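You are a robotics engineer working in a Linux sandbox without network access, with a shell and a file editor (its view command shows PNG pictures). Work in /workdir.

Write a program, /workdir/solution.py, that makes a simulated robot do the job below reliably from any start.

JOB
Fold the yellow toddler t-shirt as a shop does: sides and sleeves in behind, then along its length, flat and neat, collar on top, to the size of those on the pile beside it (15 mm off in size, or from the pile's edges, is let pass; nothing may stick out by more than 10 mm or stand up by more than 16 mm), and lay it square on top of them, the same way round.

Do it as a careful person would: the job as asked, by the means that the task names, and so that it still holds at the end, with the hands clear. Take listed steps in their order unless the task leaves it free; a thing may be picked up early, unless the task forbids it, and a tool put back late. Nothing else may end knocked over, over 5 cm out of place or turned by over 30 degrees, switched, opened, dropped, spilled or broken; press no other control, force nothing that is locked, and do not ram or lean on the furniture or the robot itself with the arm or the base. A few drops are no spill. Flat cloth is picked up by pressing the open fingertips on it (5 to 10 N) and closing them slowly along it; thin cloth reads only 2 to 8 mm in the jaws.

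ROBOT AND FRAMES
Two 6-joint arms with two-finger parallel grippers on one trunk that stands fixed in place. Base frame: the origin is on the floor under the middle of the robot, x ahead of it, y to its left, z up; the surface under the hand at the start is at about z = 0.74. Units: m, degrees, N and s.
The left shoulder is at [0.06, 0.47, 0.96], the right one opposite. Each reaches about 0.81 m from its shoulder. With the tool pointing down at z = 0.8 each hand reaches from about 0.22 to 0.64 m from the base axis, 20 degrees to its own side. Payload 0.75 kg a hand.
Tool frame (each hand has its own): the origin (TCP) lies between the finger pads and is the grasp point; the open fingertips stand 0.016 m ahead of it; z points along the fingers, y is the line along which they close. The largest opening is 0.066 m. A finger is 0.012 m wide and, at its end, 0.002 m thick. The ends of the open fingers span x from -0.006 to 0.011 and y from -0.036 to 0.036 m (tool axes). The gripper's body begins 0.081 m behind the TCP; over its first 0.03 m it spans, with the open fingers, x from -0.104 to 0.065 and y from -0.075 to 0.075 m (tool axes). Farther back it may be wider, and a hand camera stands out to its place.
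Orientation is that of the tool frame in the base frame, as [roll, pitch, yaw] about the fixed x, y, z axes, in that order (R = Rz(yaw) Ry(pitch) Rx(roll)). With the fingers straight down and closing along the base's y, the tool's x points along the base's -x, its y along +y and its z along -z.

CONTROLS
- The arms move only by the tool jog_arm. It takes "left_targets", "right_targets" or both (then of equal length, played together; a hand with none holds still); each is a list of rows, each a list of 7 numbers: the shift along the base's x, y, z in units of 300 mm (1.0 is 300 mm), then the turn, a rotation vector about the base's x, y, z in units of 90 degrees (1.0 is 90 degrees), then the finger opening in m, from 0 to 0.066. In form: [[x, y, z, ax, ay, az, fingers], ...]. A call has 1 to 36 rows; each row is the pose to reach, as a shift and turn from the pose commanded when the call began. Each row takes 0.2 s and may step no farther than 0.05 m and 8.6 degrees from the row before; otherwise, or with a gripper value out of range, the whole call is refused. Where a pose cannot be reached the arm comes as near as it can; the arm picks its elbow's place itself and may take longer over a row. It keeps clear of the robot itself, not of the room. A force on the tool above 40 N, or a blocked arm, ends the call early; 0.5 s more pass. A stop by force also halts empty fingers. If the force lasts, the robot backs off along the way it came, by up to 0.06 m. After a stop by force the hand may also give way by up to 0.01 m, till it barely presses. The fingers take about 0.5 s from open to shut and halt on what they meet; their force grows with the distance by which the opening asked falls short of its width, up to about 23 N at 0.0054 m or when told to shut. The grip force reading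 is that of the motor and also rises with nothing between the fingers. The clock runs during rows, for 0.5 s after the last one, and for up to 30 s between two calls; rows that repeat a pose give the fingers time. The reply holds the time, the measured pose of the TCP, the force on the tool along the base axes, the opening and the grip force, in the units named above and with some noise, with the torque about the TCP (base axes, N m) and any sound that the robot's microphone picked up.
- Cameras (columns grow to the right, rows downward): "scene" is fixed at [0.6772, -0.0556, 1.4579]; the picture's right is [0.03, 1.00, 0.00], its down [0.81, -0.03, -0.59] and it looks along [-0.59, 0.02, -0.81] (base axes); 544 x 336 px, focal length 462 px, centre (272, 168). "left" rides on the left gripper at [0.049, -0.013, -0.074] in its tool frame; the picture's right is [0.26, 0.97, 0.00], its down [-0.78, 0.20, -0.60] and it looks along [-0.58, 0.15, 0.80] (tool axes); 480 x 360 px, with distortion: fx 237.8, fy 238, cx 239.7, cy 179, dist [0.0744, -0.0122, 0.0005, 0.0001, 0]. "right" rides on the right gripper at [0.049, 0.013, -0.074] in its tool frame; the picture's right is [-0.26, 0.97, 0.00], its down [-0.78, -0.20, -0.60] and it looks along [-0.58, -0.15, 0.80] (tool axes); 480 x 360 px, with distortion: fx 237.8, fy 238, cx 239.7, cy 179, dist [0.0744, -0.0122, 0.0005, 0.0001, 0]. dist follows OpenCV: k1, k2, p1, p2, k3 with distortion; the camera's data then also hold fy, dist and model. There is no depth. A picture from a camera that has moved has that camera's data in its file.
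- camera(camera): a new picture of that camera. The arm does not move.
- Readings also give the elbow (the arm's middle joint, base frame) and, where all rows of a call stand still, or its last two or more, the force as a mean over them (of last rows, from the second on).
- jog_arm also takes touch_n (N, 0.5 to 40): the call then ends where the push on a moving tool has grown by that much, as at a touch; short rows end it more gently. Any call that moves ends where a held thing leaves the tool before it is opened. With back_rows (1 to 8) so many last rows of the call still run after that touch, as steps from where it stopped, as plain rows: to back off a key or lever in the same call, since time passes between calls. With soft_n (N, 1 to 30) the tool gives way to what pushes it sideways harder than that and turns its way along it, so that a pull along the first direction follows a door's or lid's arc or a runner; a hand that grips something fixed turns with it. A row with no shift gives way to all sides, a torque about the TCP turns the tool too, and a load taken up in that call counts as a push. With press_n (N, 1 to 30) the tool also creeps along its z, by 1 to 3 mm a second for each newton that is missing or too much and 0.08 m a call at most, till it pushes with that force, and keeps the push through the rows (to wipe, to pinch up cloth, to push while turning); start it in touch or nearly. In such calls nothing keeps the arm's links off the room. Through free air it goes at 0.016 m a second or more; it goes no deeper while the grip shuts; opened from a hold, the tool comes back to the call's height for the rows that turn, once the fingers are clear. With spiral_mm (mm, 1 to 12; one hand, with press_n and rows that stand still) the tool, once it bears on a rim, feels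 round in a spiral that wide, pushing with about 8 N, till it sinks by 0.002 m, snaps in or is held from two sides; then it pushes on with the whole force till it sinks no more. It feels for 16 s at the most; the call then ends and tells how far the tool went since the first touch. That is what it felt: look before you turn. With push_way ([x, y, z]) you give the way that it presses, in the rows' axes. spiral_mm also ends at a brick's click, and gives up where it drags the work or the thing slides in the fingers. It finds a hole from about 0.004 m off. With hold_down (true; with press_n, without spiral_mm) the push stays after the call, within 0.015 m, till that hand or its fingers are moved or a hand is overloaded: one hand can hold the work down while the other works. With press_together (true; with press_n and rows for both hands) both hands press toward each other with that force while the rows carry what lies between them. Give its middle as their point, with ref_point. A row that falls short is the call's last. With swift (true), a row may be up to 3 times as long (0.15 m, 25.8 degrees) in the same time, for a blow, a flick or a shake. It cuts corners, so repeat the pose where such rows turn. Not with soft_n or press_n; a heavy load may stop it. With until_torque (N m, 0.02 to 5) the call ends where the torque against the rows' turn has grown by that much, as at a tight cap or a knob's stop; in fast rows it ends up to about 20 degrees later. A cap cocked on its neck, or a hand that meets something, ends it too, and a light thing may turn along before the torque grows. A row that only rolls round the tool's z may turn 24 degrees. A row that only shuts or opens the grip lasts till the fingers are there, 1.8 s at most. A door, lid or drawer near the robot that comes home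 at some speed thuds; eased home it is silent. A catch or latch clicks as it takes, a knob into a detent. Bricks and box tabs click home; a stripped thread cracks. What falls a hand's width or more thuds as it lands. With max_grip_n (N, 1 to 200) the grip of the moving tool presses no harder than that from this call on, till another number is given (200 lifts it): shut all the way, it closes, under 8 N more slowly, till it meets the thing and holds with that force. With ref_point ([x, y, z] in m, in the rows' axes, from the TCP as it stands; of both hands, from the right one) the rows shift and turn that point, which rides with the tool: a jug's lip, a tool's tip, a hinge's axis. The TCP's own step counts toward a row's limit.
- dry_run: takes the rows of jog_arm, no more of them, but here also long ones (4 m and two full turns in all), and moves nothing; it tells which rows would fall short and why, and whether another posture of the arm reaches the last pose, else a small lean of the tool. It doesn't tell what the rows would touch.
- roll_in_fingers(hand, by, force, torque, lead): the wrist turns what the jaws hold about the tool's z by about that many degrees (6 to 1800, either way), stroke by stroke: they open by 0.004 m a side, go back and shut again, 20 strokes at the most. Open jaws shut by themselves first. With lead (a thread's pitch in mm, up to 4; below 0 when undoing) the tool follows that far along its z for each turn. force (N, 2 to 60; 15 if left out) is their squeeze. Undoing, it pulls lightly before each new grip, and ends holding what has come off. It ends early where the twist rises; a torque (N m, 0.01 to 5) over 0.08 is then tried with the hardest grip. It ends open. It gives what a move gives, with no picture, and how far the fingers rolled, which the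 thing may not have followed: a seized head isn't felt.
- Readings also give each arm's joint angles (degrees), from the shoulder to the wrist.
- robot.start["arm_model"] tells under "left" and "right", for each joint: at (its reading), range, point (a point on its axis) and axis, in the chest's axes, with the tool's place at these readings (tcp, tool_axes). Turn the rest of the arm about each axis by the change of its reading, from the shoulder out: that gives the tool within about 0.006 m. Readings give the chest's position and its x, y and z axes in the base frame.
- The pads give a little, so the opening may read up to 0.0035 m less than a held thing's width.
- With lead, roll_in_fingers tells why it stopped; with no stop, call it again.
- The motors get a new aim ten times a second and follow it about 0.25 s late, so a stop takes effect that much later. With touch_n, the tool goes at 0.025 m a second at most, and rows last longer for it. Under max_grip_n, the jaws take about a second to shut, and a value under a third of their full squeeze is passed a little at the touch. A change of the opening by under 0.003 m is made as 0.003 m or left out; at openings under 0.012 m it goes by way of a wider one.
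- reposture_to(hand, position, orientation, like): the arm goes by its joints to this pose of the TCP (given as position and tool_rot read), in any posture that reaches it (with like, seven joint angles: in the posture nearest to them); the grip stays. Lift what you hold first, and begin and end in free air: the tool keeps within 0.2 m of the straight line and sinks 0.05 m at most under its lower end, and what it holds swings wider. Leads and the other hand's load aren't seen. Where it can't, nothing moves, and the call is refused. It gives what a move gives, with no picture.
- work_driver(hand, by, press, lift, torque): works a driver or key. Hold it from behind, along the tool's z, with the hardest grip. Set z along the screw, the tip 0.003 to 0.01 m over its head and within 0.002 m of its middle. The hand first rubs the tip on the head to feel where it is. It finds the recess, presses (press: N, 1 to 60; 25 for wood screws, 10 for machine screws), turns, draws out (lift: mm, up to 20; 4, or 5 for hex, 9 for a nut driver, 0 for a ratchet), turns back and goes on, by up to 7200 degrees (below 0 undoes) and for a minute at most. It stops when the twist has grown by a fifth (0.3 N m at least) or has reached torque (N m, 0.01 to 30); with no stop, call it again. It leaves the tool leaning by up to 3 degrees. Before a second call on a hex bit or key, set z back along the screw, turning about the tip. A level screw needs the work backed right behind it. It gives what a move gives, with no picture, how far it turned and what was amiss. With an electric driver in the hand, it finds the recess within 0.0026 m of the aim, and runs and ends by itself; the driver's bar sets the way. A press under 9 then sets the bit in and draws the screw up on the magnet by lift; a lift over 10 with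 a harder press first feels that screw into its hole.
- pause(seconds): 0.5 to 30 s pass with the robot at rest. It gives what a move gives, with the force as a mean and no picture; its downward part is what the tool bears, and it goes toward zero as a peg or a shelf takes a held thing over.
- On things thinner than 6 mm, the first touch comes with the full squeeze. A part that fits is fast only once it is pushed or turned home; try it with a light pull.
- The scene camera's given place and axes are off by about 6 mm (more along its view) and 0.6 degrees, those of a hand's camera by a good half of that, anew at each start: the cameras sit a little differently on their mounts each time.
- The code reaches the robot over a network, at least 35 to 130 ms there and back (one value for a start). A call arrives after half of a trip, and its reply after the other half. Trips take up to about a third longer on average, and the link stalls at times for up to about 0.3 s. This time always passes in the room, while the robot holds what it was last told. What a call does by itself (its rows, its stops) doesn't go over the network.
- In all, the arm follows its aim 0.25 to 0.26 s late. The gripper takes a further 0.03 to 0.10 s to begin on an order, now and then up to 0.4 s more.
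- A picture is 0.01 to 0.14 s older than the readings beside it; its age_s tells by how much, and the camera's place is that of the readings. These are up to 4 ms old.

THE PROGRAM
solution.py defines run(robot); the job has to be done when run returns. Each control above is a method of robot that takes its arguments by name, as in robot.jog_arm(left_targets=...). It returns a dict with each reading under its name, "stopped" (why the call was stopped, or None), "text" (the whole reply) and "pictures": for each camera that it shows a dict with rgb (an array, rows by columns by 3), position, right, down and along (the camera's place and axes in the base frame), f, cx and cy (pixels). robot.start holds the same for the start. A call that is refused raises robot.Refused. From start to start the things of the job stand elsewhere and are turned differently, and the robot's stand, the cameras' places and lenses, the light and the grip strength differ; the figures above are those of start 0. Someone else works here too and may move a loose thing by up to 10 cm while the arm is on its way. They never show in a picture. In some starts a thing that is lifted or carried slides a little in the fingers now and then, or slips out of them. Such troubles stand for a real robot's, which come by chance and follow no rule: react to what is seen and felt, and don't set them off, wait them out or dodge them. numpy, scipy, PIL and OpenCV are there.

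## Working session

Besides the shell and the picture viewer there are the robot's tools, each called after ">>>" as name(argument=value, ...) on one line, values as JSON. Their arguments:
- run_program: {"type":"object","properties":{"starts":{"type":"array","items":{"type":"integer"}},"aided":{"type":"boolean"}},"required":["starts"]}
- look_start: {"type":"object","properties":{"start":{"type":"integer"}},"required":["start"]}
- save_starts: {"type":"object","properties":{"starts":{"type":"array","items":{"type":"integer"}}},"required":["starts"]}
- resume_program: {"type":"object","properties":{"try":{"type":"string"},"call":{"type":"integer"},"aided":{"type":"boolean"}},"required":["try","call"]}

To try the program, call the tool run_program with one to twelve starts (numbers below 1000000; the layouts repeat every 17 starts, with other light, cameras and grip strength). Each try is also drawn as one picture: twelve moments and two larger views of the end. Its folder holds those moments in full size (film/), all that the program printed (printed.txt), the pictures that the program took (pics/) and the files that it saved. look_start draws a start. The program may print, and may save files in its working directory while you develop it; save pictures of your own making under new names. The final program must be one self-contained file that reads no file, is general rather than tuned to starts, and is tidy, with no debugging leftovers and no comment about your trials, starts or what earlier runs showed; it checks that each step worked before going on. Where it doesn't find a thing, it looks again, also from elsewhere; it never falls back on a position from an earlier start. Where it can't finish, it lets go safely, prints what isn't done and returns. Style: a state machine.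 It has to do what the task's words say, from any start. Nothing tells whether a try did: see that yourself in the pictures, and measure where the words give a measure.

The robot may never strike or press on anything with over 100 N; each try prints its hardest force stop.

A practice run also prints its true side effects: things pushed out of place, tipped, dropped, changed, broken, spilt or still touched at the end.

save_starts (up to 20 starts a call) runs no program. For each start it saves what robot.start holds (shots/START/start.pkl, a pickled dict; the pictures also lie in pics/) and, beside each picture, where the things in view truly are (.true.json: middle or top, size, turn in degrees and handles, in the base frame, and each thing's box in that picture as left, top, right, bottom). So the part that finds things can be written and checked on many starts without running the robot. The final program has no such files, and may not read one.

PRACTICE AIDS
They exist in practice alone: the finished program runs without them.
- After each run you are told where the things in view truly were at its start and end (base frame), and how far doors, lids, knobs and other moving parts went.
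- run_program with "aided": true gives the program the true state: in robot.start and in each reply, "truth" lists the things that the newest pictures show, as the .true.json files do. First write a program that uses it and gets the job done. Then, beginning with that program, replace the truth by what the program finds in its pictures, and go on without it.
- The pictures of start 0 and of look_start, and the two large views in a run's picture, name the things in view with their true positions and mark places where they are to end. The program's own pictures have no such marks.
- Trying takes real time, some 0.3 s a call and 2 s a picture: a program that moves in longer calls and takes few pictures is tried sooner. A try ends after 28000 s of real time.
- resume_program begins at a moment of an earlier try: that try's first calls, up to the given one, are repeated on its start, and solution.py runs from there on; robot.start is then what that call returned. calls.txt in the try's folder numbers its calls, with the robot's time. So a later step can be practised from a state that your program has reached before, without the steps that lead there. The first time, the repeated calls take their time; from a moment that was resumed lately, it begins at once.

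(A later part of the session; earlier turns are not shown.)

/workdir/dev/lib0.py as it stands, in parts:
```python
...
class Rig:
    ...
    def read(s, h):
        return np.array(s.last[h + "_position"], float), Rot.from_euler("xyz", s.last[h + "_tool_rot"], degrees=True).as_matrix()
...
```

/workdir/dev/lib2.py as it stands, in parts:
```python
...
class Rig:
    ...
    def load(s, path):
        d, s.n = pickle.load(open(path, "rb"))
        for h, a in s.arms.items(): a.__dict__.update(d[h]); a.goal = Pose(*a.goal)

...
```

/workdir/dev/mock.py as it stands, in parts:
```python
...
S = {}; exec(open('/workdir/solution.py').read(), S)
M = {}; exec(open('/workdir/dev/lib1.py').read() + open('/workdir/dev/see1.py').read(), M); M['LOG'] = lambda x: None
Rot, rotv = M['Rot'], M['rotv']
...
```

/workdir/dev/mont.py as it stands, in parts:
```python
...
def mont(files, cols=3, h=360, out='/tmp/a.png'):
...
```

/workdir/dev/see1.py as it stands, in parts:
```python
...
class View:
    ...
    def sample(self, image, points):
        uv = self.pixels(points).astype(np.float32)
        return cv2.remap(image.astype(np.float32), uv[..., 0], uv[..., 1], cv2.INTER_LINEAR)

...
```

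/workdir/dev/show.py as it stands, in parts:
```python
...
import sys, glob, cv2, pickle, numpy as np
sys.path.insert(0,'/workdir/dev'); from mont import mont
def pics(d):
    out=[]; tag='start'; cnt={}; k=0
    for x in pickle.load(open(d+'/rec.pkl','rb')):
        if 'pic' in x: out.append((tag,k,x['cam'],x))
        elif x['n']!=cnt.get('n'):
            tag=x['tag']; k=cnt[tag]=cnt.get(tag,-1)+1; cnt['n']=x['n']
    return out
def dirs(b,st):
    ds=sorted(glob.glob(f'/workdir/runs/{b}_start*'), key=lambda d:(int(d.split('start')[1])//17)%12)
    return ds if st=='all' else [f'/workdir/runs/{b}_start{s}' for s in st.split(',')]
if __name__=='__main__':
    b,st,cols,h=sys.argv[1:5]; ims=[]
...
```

View /tmp/a.png

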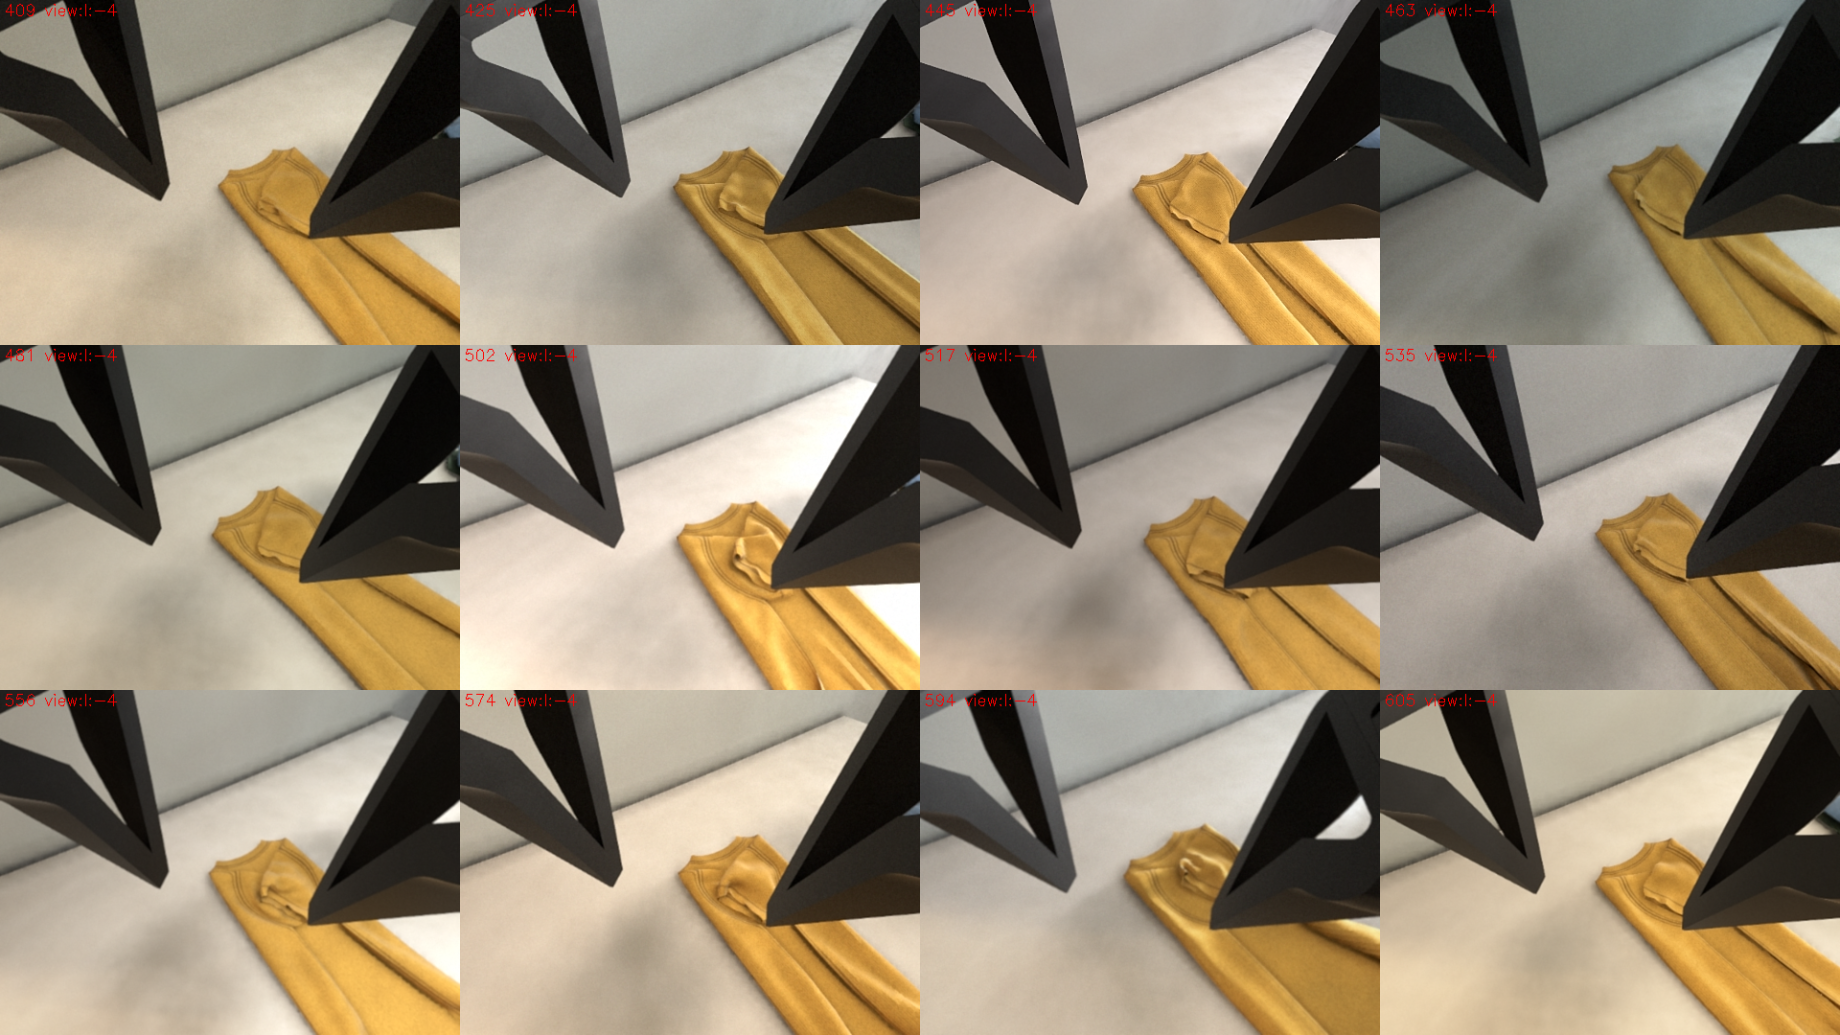

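```bash
cd /workdir; cat > dev/ortho.py <<'E'
"""ortho.py BATCH STARTS cols x0 x1 y0 y1 z ppm spec[+spec] ..."""
import sys, glob, cv2, pickle, numpy as np, os
sys.path.insert(0,'/workdir/dev'); from mont import mont; from show import pics, dirs
M={}; exec(open('/workdir/dev/lib2.py').read()+open('/workdir/dev/see1.py').read(),M); M['LOG']=lambda x:None
def arms(d):
    st=pickle.load(open(sorted(glob.glob(d+'/state_*.pkl'),key=os.path.getmtime)[-1],'rb'))[0]; A={}
    for h,v in st.items(): a=object.__new__(M['Arm']); a.__dict__.update(v); A[h]=a
    return A
def view(A,x):
    a=A.get(x['cam'])
    if a: a.q=x['q']
    return M['View'](x['pic'],a)
def pick(P,spec):
    t,c,*k=spec.split(':'); m=[p for p in P if p[0]==t and p[2][0]==c]
    return m[int(k[0]) if k else 0][3]
def ortho(V,x0,x1,y0,y1,z,ppm,o=None,R=None):
    xs=np.arange(x1,x0,-1/ppm); ys=np.arange(y1,y0,-1/ppm)
    G=np.stack(np.broadcast_arrays(xs[:,None],ys[None],z),-1).astype(float)
    if o is not None: G=G@R.T+o
    out=np.zeros(G.shape,np.float32); best=np.zeros(G.shape[:2])
    for v in V:
        ok=v.sample(cv2.erode((~v.dark).astype(np.uint8),np.ones((3,3))),G)>0.9
        d=G-v.c; w=ok*(d@v.R[:,2]>0)*(-d[...,2])/np.linalg.norm(d,axis=-1)**2.5
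        im=v.sample(v.rgb,G); m=w>best; out[m]=im[m]; best[m]=w[m]
    im=np.ascontiguousarray(np.clip(out*215,0,255).astype(np.uint8)[...,::-1])
    for x in np.arange(np.ceil(x0*20)/20,x1,0.05):
        for y in np.arange(np.ceil(y0*20)/20,y1,0.05): cv2.circle(im,(int((y1-y)*ppm),int((x1-x)*ppm)),1,(255,0,0),-1)
    return im
if __name__=='__main__':
    b,st,cols=sys.argv[1:4]; box=list(map(float,sys.argv[4:10])); ims=[]
    for d in dirs(b,st):
        P=pics(d); A=arms(d)
        for spec in sys.argv[10:]:
            try: im=ortho([view(A,pick(P,s)) for s in spec.split('+')],*box)
            except IndexError: im=ortho([],*box)
            cv2.putText(im,d.split('start')[1],(4,16),0,0.55,(0,0,255),1); ims.append(im)
    mont(ims,int(cols),ims[0].shape[0])
E
python3 dev/ortho.py 012 all 6 0.24 0.70 -0.14 0.14 0.748 1100 view:l:-4+view:r:-4+view:l:-3+view:r:-3; for s in 409 425 445 463 481 502 517 535 556 574 594 605; do echo "$s $(grep -B1 STRIP runs/012_start$s/log.txt | head -1 | cut -c10-300)"; done
```

```text
409  [[0.287, -0.042, 0.747], [0.3, 0.028, 0.752], [0.58, -0.044, 0.757], [0.588, 0.037, 0.759]] neck [0.658, -0.019, 0.742] top 0.773 c [0.484, -0.009, 0.748] box [[0.283, 0.066, 0.755], [0.282, -0.085, 0.749], [0.645, -0.101, 0.75], [0.656, 0.068, 0.748]]
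425  [[0.287, -0.052, 0.755], [0.276, 0.047, 0.749], [0.571, -0.051, 0.751], [0.585, 0.035, 0.761]] neck [0.659, -0.001, 0.742] top 0.766 c [0.482, -0.005, 0.747] box [[0.656, 0.077, 0.746], [0.277, 0.084, 0.754], [0.282, -0.091, 0.753], [0.651, -0.088, 0.745]]
445  [[0.289, -0.037, 0.745], [0.294, 0.049, 0.746], [0.579, -0.037, 0.757], [0.589, 0.055, 0.758]] neck [0.657, 0.004, 0.742] top 0.763 c [0.482, 0.007, 0.748] box [[0.277, 0.071, 0.745], [0.277, -0.056, 0.745], [0.646, -0.082, 0.747], [0.657, 0.082, 0.744]]
463  [[0.32, -0.011, 0.746], [0.278, 0.056, 0.748], [0.544, -0.088, 0.757], [0.588, 0.026, 0.768]] neck [0.648, -0.039, 0.742] top 0.778 c [0.474, -0.017, 0.748] box [[0.281, 0.084, 0.752], [0.271, -0.056, 0.754], [0.636, -0.116, 0.743], [0.657, 0.028, 0.744]]
481  [[0.293, -0.105, 0.746], [0.297, 0.021, 0.749], [0.582, -0.037, 0.758], [0.579, 0.042, 0.758]] neck [0.664, 0.003, 0.742] top 0.769 c [0.488, -0.016, 0.747] box [[0.644, 0.087, 0.75], [0.282, 0.048, 0.748], [0.298, -0.124, 0.746], [0.67, -0.075, 0.743]]
502  [[0.282, -0.005, 0.759], [0.303, 0.131, 0.747], [0.549, -0.047, 0.752], [0.565, 0.024, 0.781]] neck [0.645, -0.004, 0.742] top 0.783 c [0.469, 0.007, 0.748] box [[0.303, 0.131, 0.747], [0.26, -0.051, 0.749], [0.631, -0.09, 0.747], [0.647, 0.074, 0.746]]
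517  [[0.279, -0.046, 0.746], [0.271, 0.054, 0.758], [0.557, -0.026, 0.758], [0.56, 0.063, 0.761]] neck [0.644, 0.007, 0.742] top 0.766 c [0.469, 0.005, 0.747] box [[0.638, 0.083, 0.744], [0.273, 0.092, 0.742], [0.271, -0.077, 0.747], [0.643, -0.07, 0.745]]
535  [[0.293, -0.036, 0.751], [0.295, 0.01, 0.762], [0.579, -0.041, 0.757], [0.593, 0.038, 0.76]] neck [0.657, -0.008, 0.742] top 0.772 c [0.483, -0.007, 0.748] box [[0.283, 0.06, 0.751], [0.278, -0.059, 0.744], [0.65, -0.095, 0.748], [0.652, 0.07, 0.745]]
556  [[0.29, -0.053, 0.75], [0.298, 0.065, 0.751], [0.56, -0.025, 0.759], [0.579, 0.036, 0.777]] neck [0.665, 0.0, 0.742] top 0.777 c [0.487, 0.004, 0.748] box [[0.288, 0.096, 0.76], [0.285, -0.08, 0.757], [0.652, -0.087, 0.745], [0.666, 0.077, 0.747]]
574  [[0.29, -0.014, 0.75], [0.3, 0.048, 0.754], [0.57, -0.04, 0.758], [0.58, 0.039, 0.769]] neck [0.651, -0.023, 0.742] top 0.776 c [0.478, -0.002, 0.748] box [[0.281, 0.082, 0.763], [0.273, -0.06, 0.752], [0.64, -0.099, 0.743], [0.652, 0.065, 0.745]]
594  [[0.34, -0.148, 0.748], [0.271, 0.049, 0.748], [0.575, -0.028, 0.753], [0.593, 0.028, 0.771]] neck [0.658, 0.021, 0.742] top 0.771 c [0.484, -0.001, 0.747] box [[0.646, 0.098, 0.745], [0.27, 0.075, 0.748], [0.34, -0.148, 0.748], [0.654, -0.077, 0.743]]
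605  [[0.287, -0.063, 0.76], [0.283, 0.003, 0.759], [0.58, -0.057, 0.752], [0.584, 0.024, 0.756]] neck [0.652, -0.003, 0.742] top 0.766 c [0.476, -0.016, 0.747] box [[0.646, 0.075, 0.744], [0.269, 0.043, 0.748], [0.278, -0.101, 0.752], [0.643, -0.097, 0.751]]
```

View /tmp/a.png

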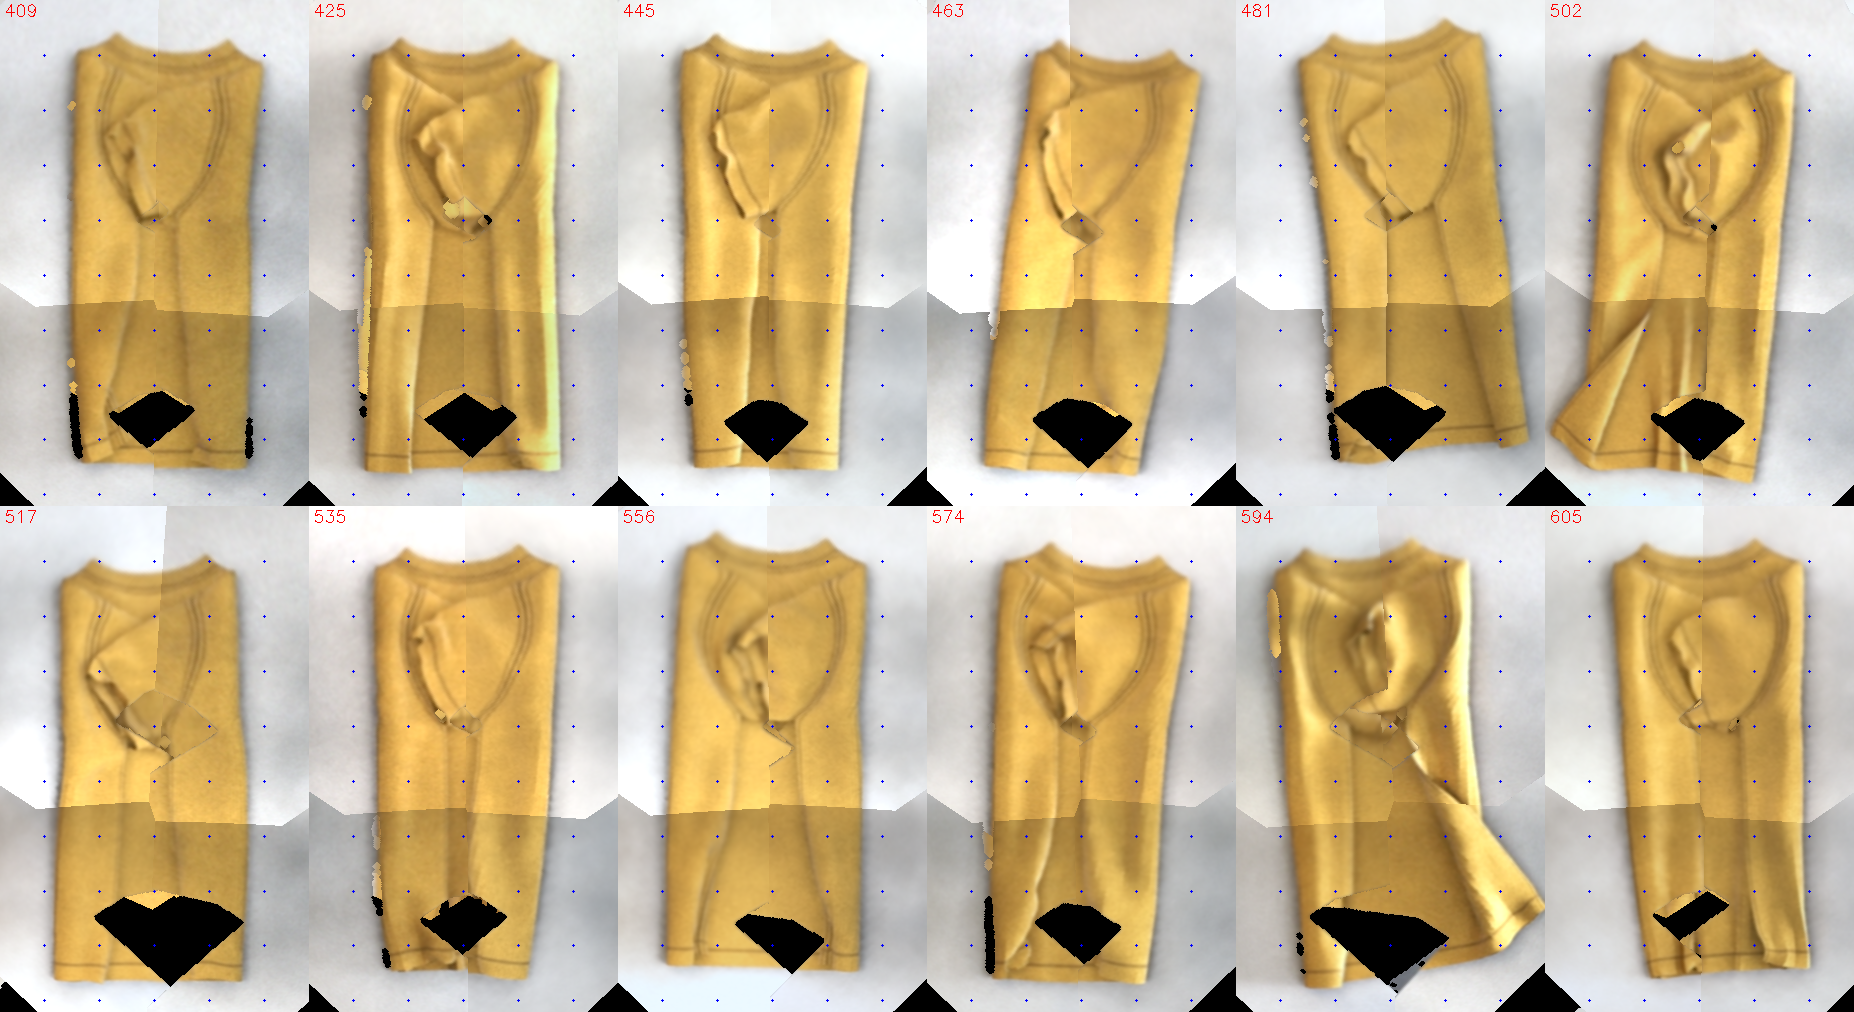

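```bash
cd /workdir; python3 dev/show.py 012 409,425,556,445 5 290 "hem press2:l:0" "hem shut:l:0" arc:r:0 off:r:0 off:r:1; for s in 409 425 556 445; do echo == $s; awk '/saved drag/{f=1} f' runs/012_start$s/log.txt | sed -n 3,42p | grep -v "^\[" | sed -E 's/rerr=\[[^]]*\]//; s/q=.*//; s/ c \[.*//' | cut -c1-170; done
```

```text
== 409
    r tip=[0.4188, -0.2011, 0.962] err=[-1.2, -1.1, 2.0]  F=[-0.7, 1.0, 1.0] o=0.0656 g=0.0 
    l tip=[0.292, 0.1488, 0.7805] err=[-0.7, 4.6, -1.0]  F=[0.5, 0.5, 1.7] o=0.0423 g=0.0 
    NEAR hem left [ 9.2 -0.7  0. ] 103 1.00
    l tip=[0.3012, 0.1418, 0.7443] err=[-0.8, -1.8, 0.9]  F=[-4.3, 3.5, 7.8] o=0.0426 g=0.8 
    l tip=[0.3012, 0.1418, 0.7443] err=[-0.8, -1.8, 0.9]  F=[-3.9, 3.6, 8.7] o=0.0426 g=1.1 
    l tip=[0.3055, 0.1199, 0.7446] err=[3.5, -2.7, 2.6]  F=[-1.3, 4.1, 6.6] o=0.0026 g=7.2 
    PINCH hem {'left': 0.0026}
    l tip=[0.2941, 0.0631, 0.7558] err=[1.4, -2.3, 0.8]  F=[-0.6, 2.2, 2.0] o=0.0026 g=7.4 
    TRUTH [[0.278, -0.154, 0.742], [0.281, 0.063, 0.76], [0.549, 0.218, 0.742], [0.585, -0.228, 0.742]] neck [0.659, 0.005, 0.742] top 0.769
    l tip=[0.2943, 0.0613, 0.7555] err=[1.6, -4.1, 0.5]  F=[0.0, 2.0, 1.3] o=0.0156 g=0.1 
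    l tip=[0.293, 0.028, 0.8229] err=[0.3, -2.4, -2.1]  F=[-0.4, 0.2, -1.8] o=0.0156 g=0.0 
    TRUTH [[0.278, -0.154, 0.742], [0.289, 0.038, 0.755], [0.549, 0.218, 0.742], [0.585, -0.228, 0.742]] neck [0.659, 0.005, 0.742] top 0.768
    l tip=[0.5515, 0.23, 0.7777] err=[-1.3, -1.1, -3.6]  F=[0.0, 0.4, 1.5] o=0.0386 g=0.1 
    NEAR sleeve left [-16.4 -13.3   0. ] 67 1.00
    l tip=[0.5361, 0.2167, 0.7454] err=[-0.3, -1.1, 2.0]  F=[-0.4, 0.1, 4.9] o=0.0386 g=0.1 
    l tip=[0.5363, 0.2166, 0.7453] err=[-0.2, -1.2, 1.9]  F=[-3.0, 3.0, 11.3] o=0.0388 g=0.1 
    l tip=[0.5432, 0.2009, 0.7459] err=[6.8, 2.0, 3.9]  F=[-3.7, 2.8, 6.2] o=0.0028 g=6.8 
    PINCH sleeve {'left': 0.0028}
    l tip=[0.5753, -0.0254, 0.7561] err=[2.6, -1.5, 2.1]  F=[-0.1, -0.2, 1.3] o=0.0028 g=7.0 
    TRUTH [[0.278, -0.155, 0.742], [0.294, 0.03, 0.751], [0.585, -0.023, 0.76], [0.587, -0.227, 0.742]] neck [0.657, 0.006, 0.742] top 0.774
    l tip=[0.5754, -0.0274, 0.7563] err=[2.8, -3.6, 2.3]  F=[1.2, -0.6, 5.0] o=0.0195 g=0.0 
    l tip=[0.5737, -0.0532, 0.8175] err=[1.0, -4.3, -6.5]  F=[-0.1, -0.4, -1.4] o=0.0198 g=0.0 
    TRUTH [[0.281, -0.155, 0.742], [0.302, 0.031, 0.752], [0.586, -0.045, 0.763], [0.589, -0.229, 0.741]] neck [0.663, -0.009, 0.742] top 0.774
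    l tip=[0.4214, 0.1974, 0.9594] err=[1.4, -2.6, -0.6]  F=[2.4, -1.3, 0.4] o=0.066 g=0.0 
== 425
    r tip=[0.4205, -0.2015, 0.9605] err=[0.5, -1.5, 0.5]  F=[0.7, 0.4, 1.5] o=0.066 g=0.0 
    l tip=[0.2911, 0.1486, 0.7811] err=[-0.1, 0.6, -0.1]  F=[1.3, -0.4, 1.5] o=0.036 g=0.0 
    NEAR hem left [ 9.2 -1.9  0. ] 63 1.00
    l tip=[0.3004, 0.1457, 0.7439] err=[-0.1, -0.5, 0.6]  F=[-1.8, 1.9, 5.7] o=0.036 g=0.8 
    l tip=[0.3005, 0.1456, 0.7438] err=[-0.0, -0.6, 0.5]  F=[-3.5, 2.9, 9.3] o=0.036 g=0.8 
    l tip=[0.3048, 0.1286, 0.7443] err=[4.2, 0.4, 2.3]  F=[-1.7, 5.1, 10.9] o=0.0027 g=8.3 
    PINCH hem {'left': 0.0027}
    l tip=[0.2927, 0.0606, 0.7549] err=[1.1, 0.5, -0.1]  F=[-2.2, 6.0, 1.7] o=0.0024 g=8.1 
    TRUTH [[0.282, -0.155, 0.742], [0.279, 0.058, 0.754], [0.554, 0.22, 0.743], [0.59, -0.229, 0.742]] neck [0.662, 0.004, 0.742] top 0.763
    l tip=[0.2928, 0.0611, 0.755] err=[1.2, 0.9, -0.0]  F=[0.9, -1.8, 0.2] o=0.0163 g=0.1 
    l tip=[0.2918, 0.0259, 0.8218] err=[-0.0, 0.7, -3.2]  F=[2.3, -5.6, -0.8] o=0.0163 g=0.1 
    TRUTH [[0.282, -0.155, 0.742], [0.282, 0.06, 0.769], [0.552, 0.22, 0.742], [0.59, -0.229, 0.742]] neck [0.662, 0.004, 0.742] top 0.769
    l tip=[0.5503, 0.2365, 0.7769] err=[-0.5, 3.1, -4.4]  F=[-3.1, 1.1, 1.2] o=0.0384 g=0.0 
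    NEAR sleeve left [-1.   1.1  0. ] 33 0.94
    l tip=[0.5509, 0.2351, 0.7445] err=[1.1, 0.6, 1.2]  F=[-1.0, 0.6, 4.0] o=0.0384 g=0.0 
    l tip=[0.551, 0.235, 0.7443] err=[1.2, 0.5, 1.0]  F=[-4.8, 2.0, 10.4] o=0.0388 g=0.3 
    l tip=[0.5555, 0.2173, 0.7445] err=[5.6, 1.8, 2.5]  F=[-3.7, 3.0, 7.8] o=0.0 g=1.1 
    PINCH sleeve {'left': 0.0}
    l tip=[0.5507, 0.2128, 0.7668] err=[0.8, -2.7, -5.2]  F=[1.2, -1.5, -1.5] o=0.0201 g=0.0 
    l tip=[0.5497, 0.232, 0.7783] err=[-0.1, -2.5, -3.0]  F=[1.1, -0.8, 1.4] o=0.0381 g=0.0 
    NEAR sleeve left [ 0.  -0.1  0. ] 29 1.00
    l tip=[0.5499, 0.2335, 0.7443] err=[0.1, -0.9, 1.0]  F=[-2.3, 1.6, 6.1] o=0.0377 g=0.0 
    l tip=[0.55, 0.2334, 0.7443] err=[0.2, -1.0, 1.0]  F=[-2.9, 0.8, 8.4] o=0.0377 g=0.2 
    l tip=[0.5554, 0.2196, 0.7444] err=[5.5, 4.1, 2.4]  F=[-4.2, 4.0, 7.0] o=0.0024 g=11.3 
== 556
    r tip=[0.4205, -0.1986, 0.961] err=[0.5, 1.4, 1.0]  F=[1.0, 0.2, 1.1] o=0.0656 g=0.0 
    l tip=[0.2954, 0.1561, 0.7825] err=[-2.1, -1.1, 1.1]  F=[0.1, -0.9, 0.9] o=0.0422 g=0.0 
    NEAR hem left [ 8.7 -0.9  0. ] 125 1.00
    l tip=[0.3083, 0.1552, 0.7449] err=[2.1, -1.1, 1.4]  F=[-2.6, 3.5, 14.4] o=0.0427 g=1.5 
    l tip=[0.3082, 0.1553, 0.745] err=[2.0, -1.0, 1.5]  F=[-0.8, -0.6, 4.5] o=0.0422 g=0.4 
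    l tip=[0.3079, 0.1361, 0.7451] err=[2.1, 0.8, 3.1]  F=[-1.2, 3.7, 3.6] o=0.0026 g=7.7 
    PINCH hem {'left': 0.0026}
    l tip=[0.3076, 0.0771, 0.7606] err=[1.8, -0.9, 5.6]  F=[-1.8, 4.9, 0.8] o=0.0026 g=8.3 
    TRUTH [[0.28, -0.132, 0.742], [0.299, 0.076, 0.762], [0.575, 0.227, 0.742], [0.584, -0.223, 0.743]] neck [0.67, 0.005, 0.742] top 0.77
    l tip=[0.3075, 0.0773, 0.7605] err=[1.6, -0.7, 5.5]  F=[-1.8, 4.9, 1.3] o=0.0155 g=0.1 
    l tip=[0.3061, 0.0421, 0.8276] err=[1.0, -0.9, 2.6]  F=[-0.7, -0.4, -1.5] o=0.0155 g=0.0 
    TRUTH [[0.28, -0.132, 0.742], [0.302, 0.078, 0.756], [0.575, 0.227, 0.742], [0.584, -0.223, 0.743]] neck [0.67, 0.005, 0.742] top 0.767
    l tip=[0.5444, 0.2281, 0.7855] err=[3.6, 4.8, 4.1]  F=[1.2, -0.2, 1.7] o=0.0381 g=0.1 
    NEAR sleeve left [ -6.8 -15.9   0. ] 98 1.00
    l tip=[0.5295, 0.2038, 0.7466] err=[-4.6, -3.6, 3.3]  F=[-6.2, 4.2, 11.0] o=0.0388 g=2.1 
    l tip=[0.5294, 0.2038, 0.7467] err=[-4.7, -3.6, 3.4]  F=[-2.8, 1.9, 9.2] o=0.0386 g=1.5 
    l tip=[0.5432, 0.1871, 0.7473] err=[-0.6, -3.9, 5.3]  F=[-4.5, 3.2, 3.5] o=0.0024 g=19.9 
    PINCH sleeve {'left': 0.0024}
    l tip=[0.5544, -0.0104, 0.7628] err=[-1.8, -7.2, 8.8]  F=[-3.4, 2.6, 0.4] o=0.0024 g=19.9 
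    TRUTH [[0.28, -0.132, 0.742], [0.3, 0.067, 0.751], [0.585, -0.022, 0.78], [0.584, -0.223, 0.742]] neck [0.668, 0.006, 0.742] top 0.785
    l tip=[0.5534, -0.0102, 0.7606] err=[-2.8, -7.0, 6.6]  F=[0.4, 0.4, 0.1] o=0.0204 g=0.0 
    l tip=[0.5288, -0.0431, 0.823] err=[-5.3, -6.5, -1.0]  F=[0.4, 0.0, -0.8] o=0.0204 g=0.0 
    TRUTH [[0.28, -0.132, 0.742], [0.3, 0.068, 0.751], [0.571, -0.03, 0.773], [0.584, -0.223, 0.742]] neck [0.668, 0.006, 0.742] top 0.773
    l tip=[0.4196, 0.1951, 0.9656] err=[-0.4, -4.9, 5.6]  F=[3.2, -1.4, 0.3] o=0.0656 g=0.2 
== 445
    r tip=[0.4205, -0.1951, 0.9612] err=[0.5, 4.9, 1.2]  F=[0.6, 0.2, 1.4] o=0.0659 g=0.0 
    l tip=[0.282, 0.1591, 0.7783] err=[-1.0, 3.3, -3.0]  F=[0.7, -1.3, 1.4] o=0.0381 g=0.1 
    NEAR hem left [ 9.9 -1.2  0. ] 46 1.00
    l tip=[0.2938, 0.1548, 0.7432] err=[0.8, 0.1, -0.1]  F=[-0.7, 2.3, 0.7] o=0.0381 g=0.1 
    l tip=[0.2942, 0.1547, 0.7424] err=[1.2, 0.0, -0.9]  F=[-4.0, 6.0, 15.6] o=0.0387 g=1.9 
    l tip=[0.3089, 0.137, 0.7428] err=[2.7, -4.1, 0.8]  F=[-2.8, 3.6, 11.7] o=0.0035 g=5.3 
    PINCH hem {'left': 0.0035}
    l tip=[0.3074, 0.0669, 0.751] err=[1.8, -2.0, -4.0]  F=[-1.0, 3.0, 1.7] o=0.0034 g=4.5 
    TRUTH [[0.28, -0.132, 0.742], [0.311, 0.067, 0.753], [0.559, 0.23, 0.742], [0.585, -0.214, 0.742]] neck [0.665, 0.016, 0.742] top 0.766
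    l tip=[0.3075, 0.0661, 0.7507] err=[1.9, -2.9, -4.3]  F=[0.3, 0.6, 0.5] o=0.0163 g=0.1 
    l tip=[0.292, 0.035, 0.8185] err=[0.2, -1.8, -6.5]  F=[0.1, -0.2, -1.0] o=0.0163 g=0.1 
    TRUTH [[0.28, -0.132, 0.742], [0.303, 0.062, 0.757], [0.56, 0.231, 0.741], [0.585, -0.214, 0.742]] neck [0.665, 0.016, 0.742] top 0.765
    l tip=[0.5674, 0.2423, 0.7762] err=[0.4, 2.5, -5.1]  F=[-3.0, 1.7, 0.7] o=0.0384 g=0.2 
    NEAR sleeve left [-2.3  2.2  0. ] 59 0.66
    l tip=[0.5661, 0.2415, 0.7437] err=[1.4, -0.4, 0.4]  F=[1.1, 0.1, 8.5] o=0.0386 g=0.3 
    l tip=[0.566, 0.2415, 0.7437] err=[1.3, -0.4, 0.4]  F=[0.5, -0.2, 7.6] o=0.0384 g=0.1 
    l tip=[0.5666, 0.2215, 0.7439] err=[2.2, -1.5, 1.9]  F=[-4.8, 2.7, 3.1] o=0.0 g=25.2 
    PINCH sleeve {'left': 0.0}
    l tip=[0.566, 0.218, 0.7732] err=[1.6, -5.1, 1.2]  F=[0.7, -0.1, -1.5] o=0.02 g=0.0 
    l tip=[0.5647, 0.2382, 0.7839] err=[0.1, -3.8, 2.6]  F=[0.0, -0.8, 1.1] o=0.0381 g=0.0 
    NEAR sleeve left [-16.6 -19.    0. ] 38 0.97
    l tip=[0.5464, 0.2173, 0.7433] err=[-1.6, -0.7, -0.0]  F=[-1.6, 1.1, 9.8] o=0.0382 g=0.7 
    l tip=[0.5464, 0.2173, 0.7434] err=[-1.6, -0.6, 0.1]  F=[0.7, 0.3, 8.9] o=0.0381 g=0.6 
    l tip=[0.5504, 0.2021, 0.7441] err=[2.6, 3.1, 2.1]  F=[-3.0, 3.1, 1.5] o=0.0032 g=7.4 
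```

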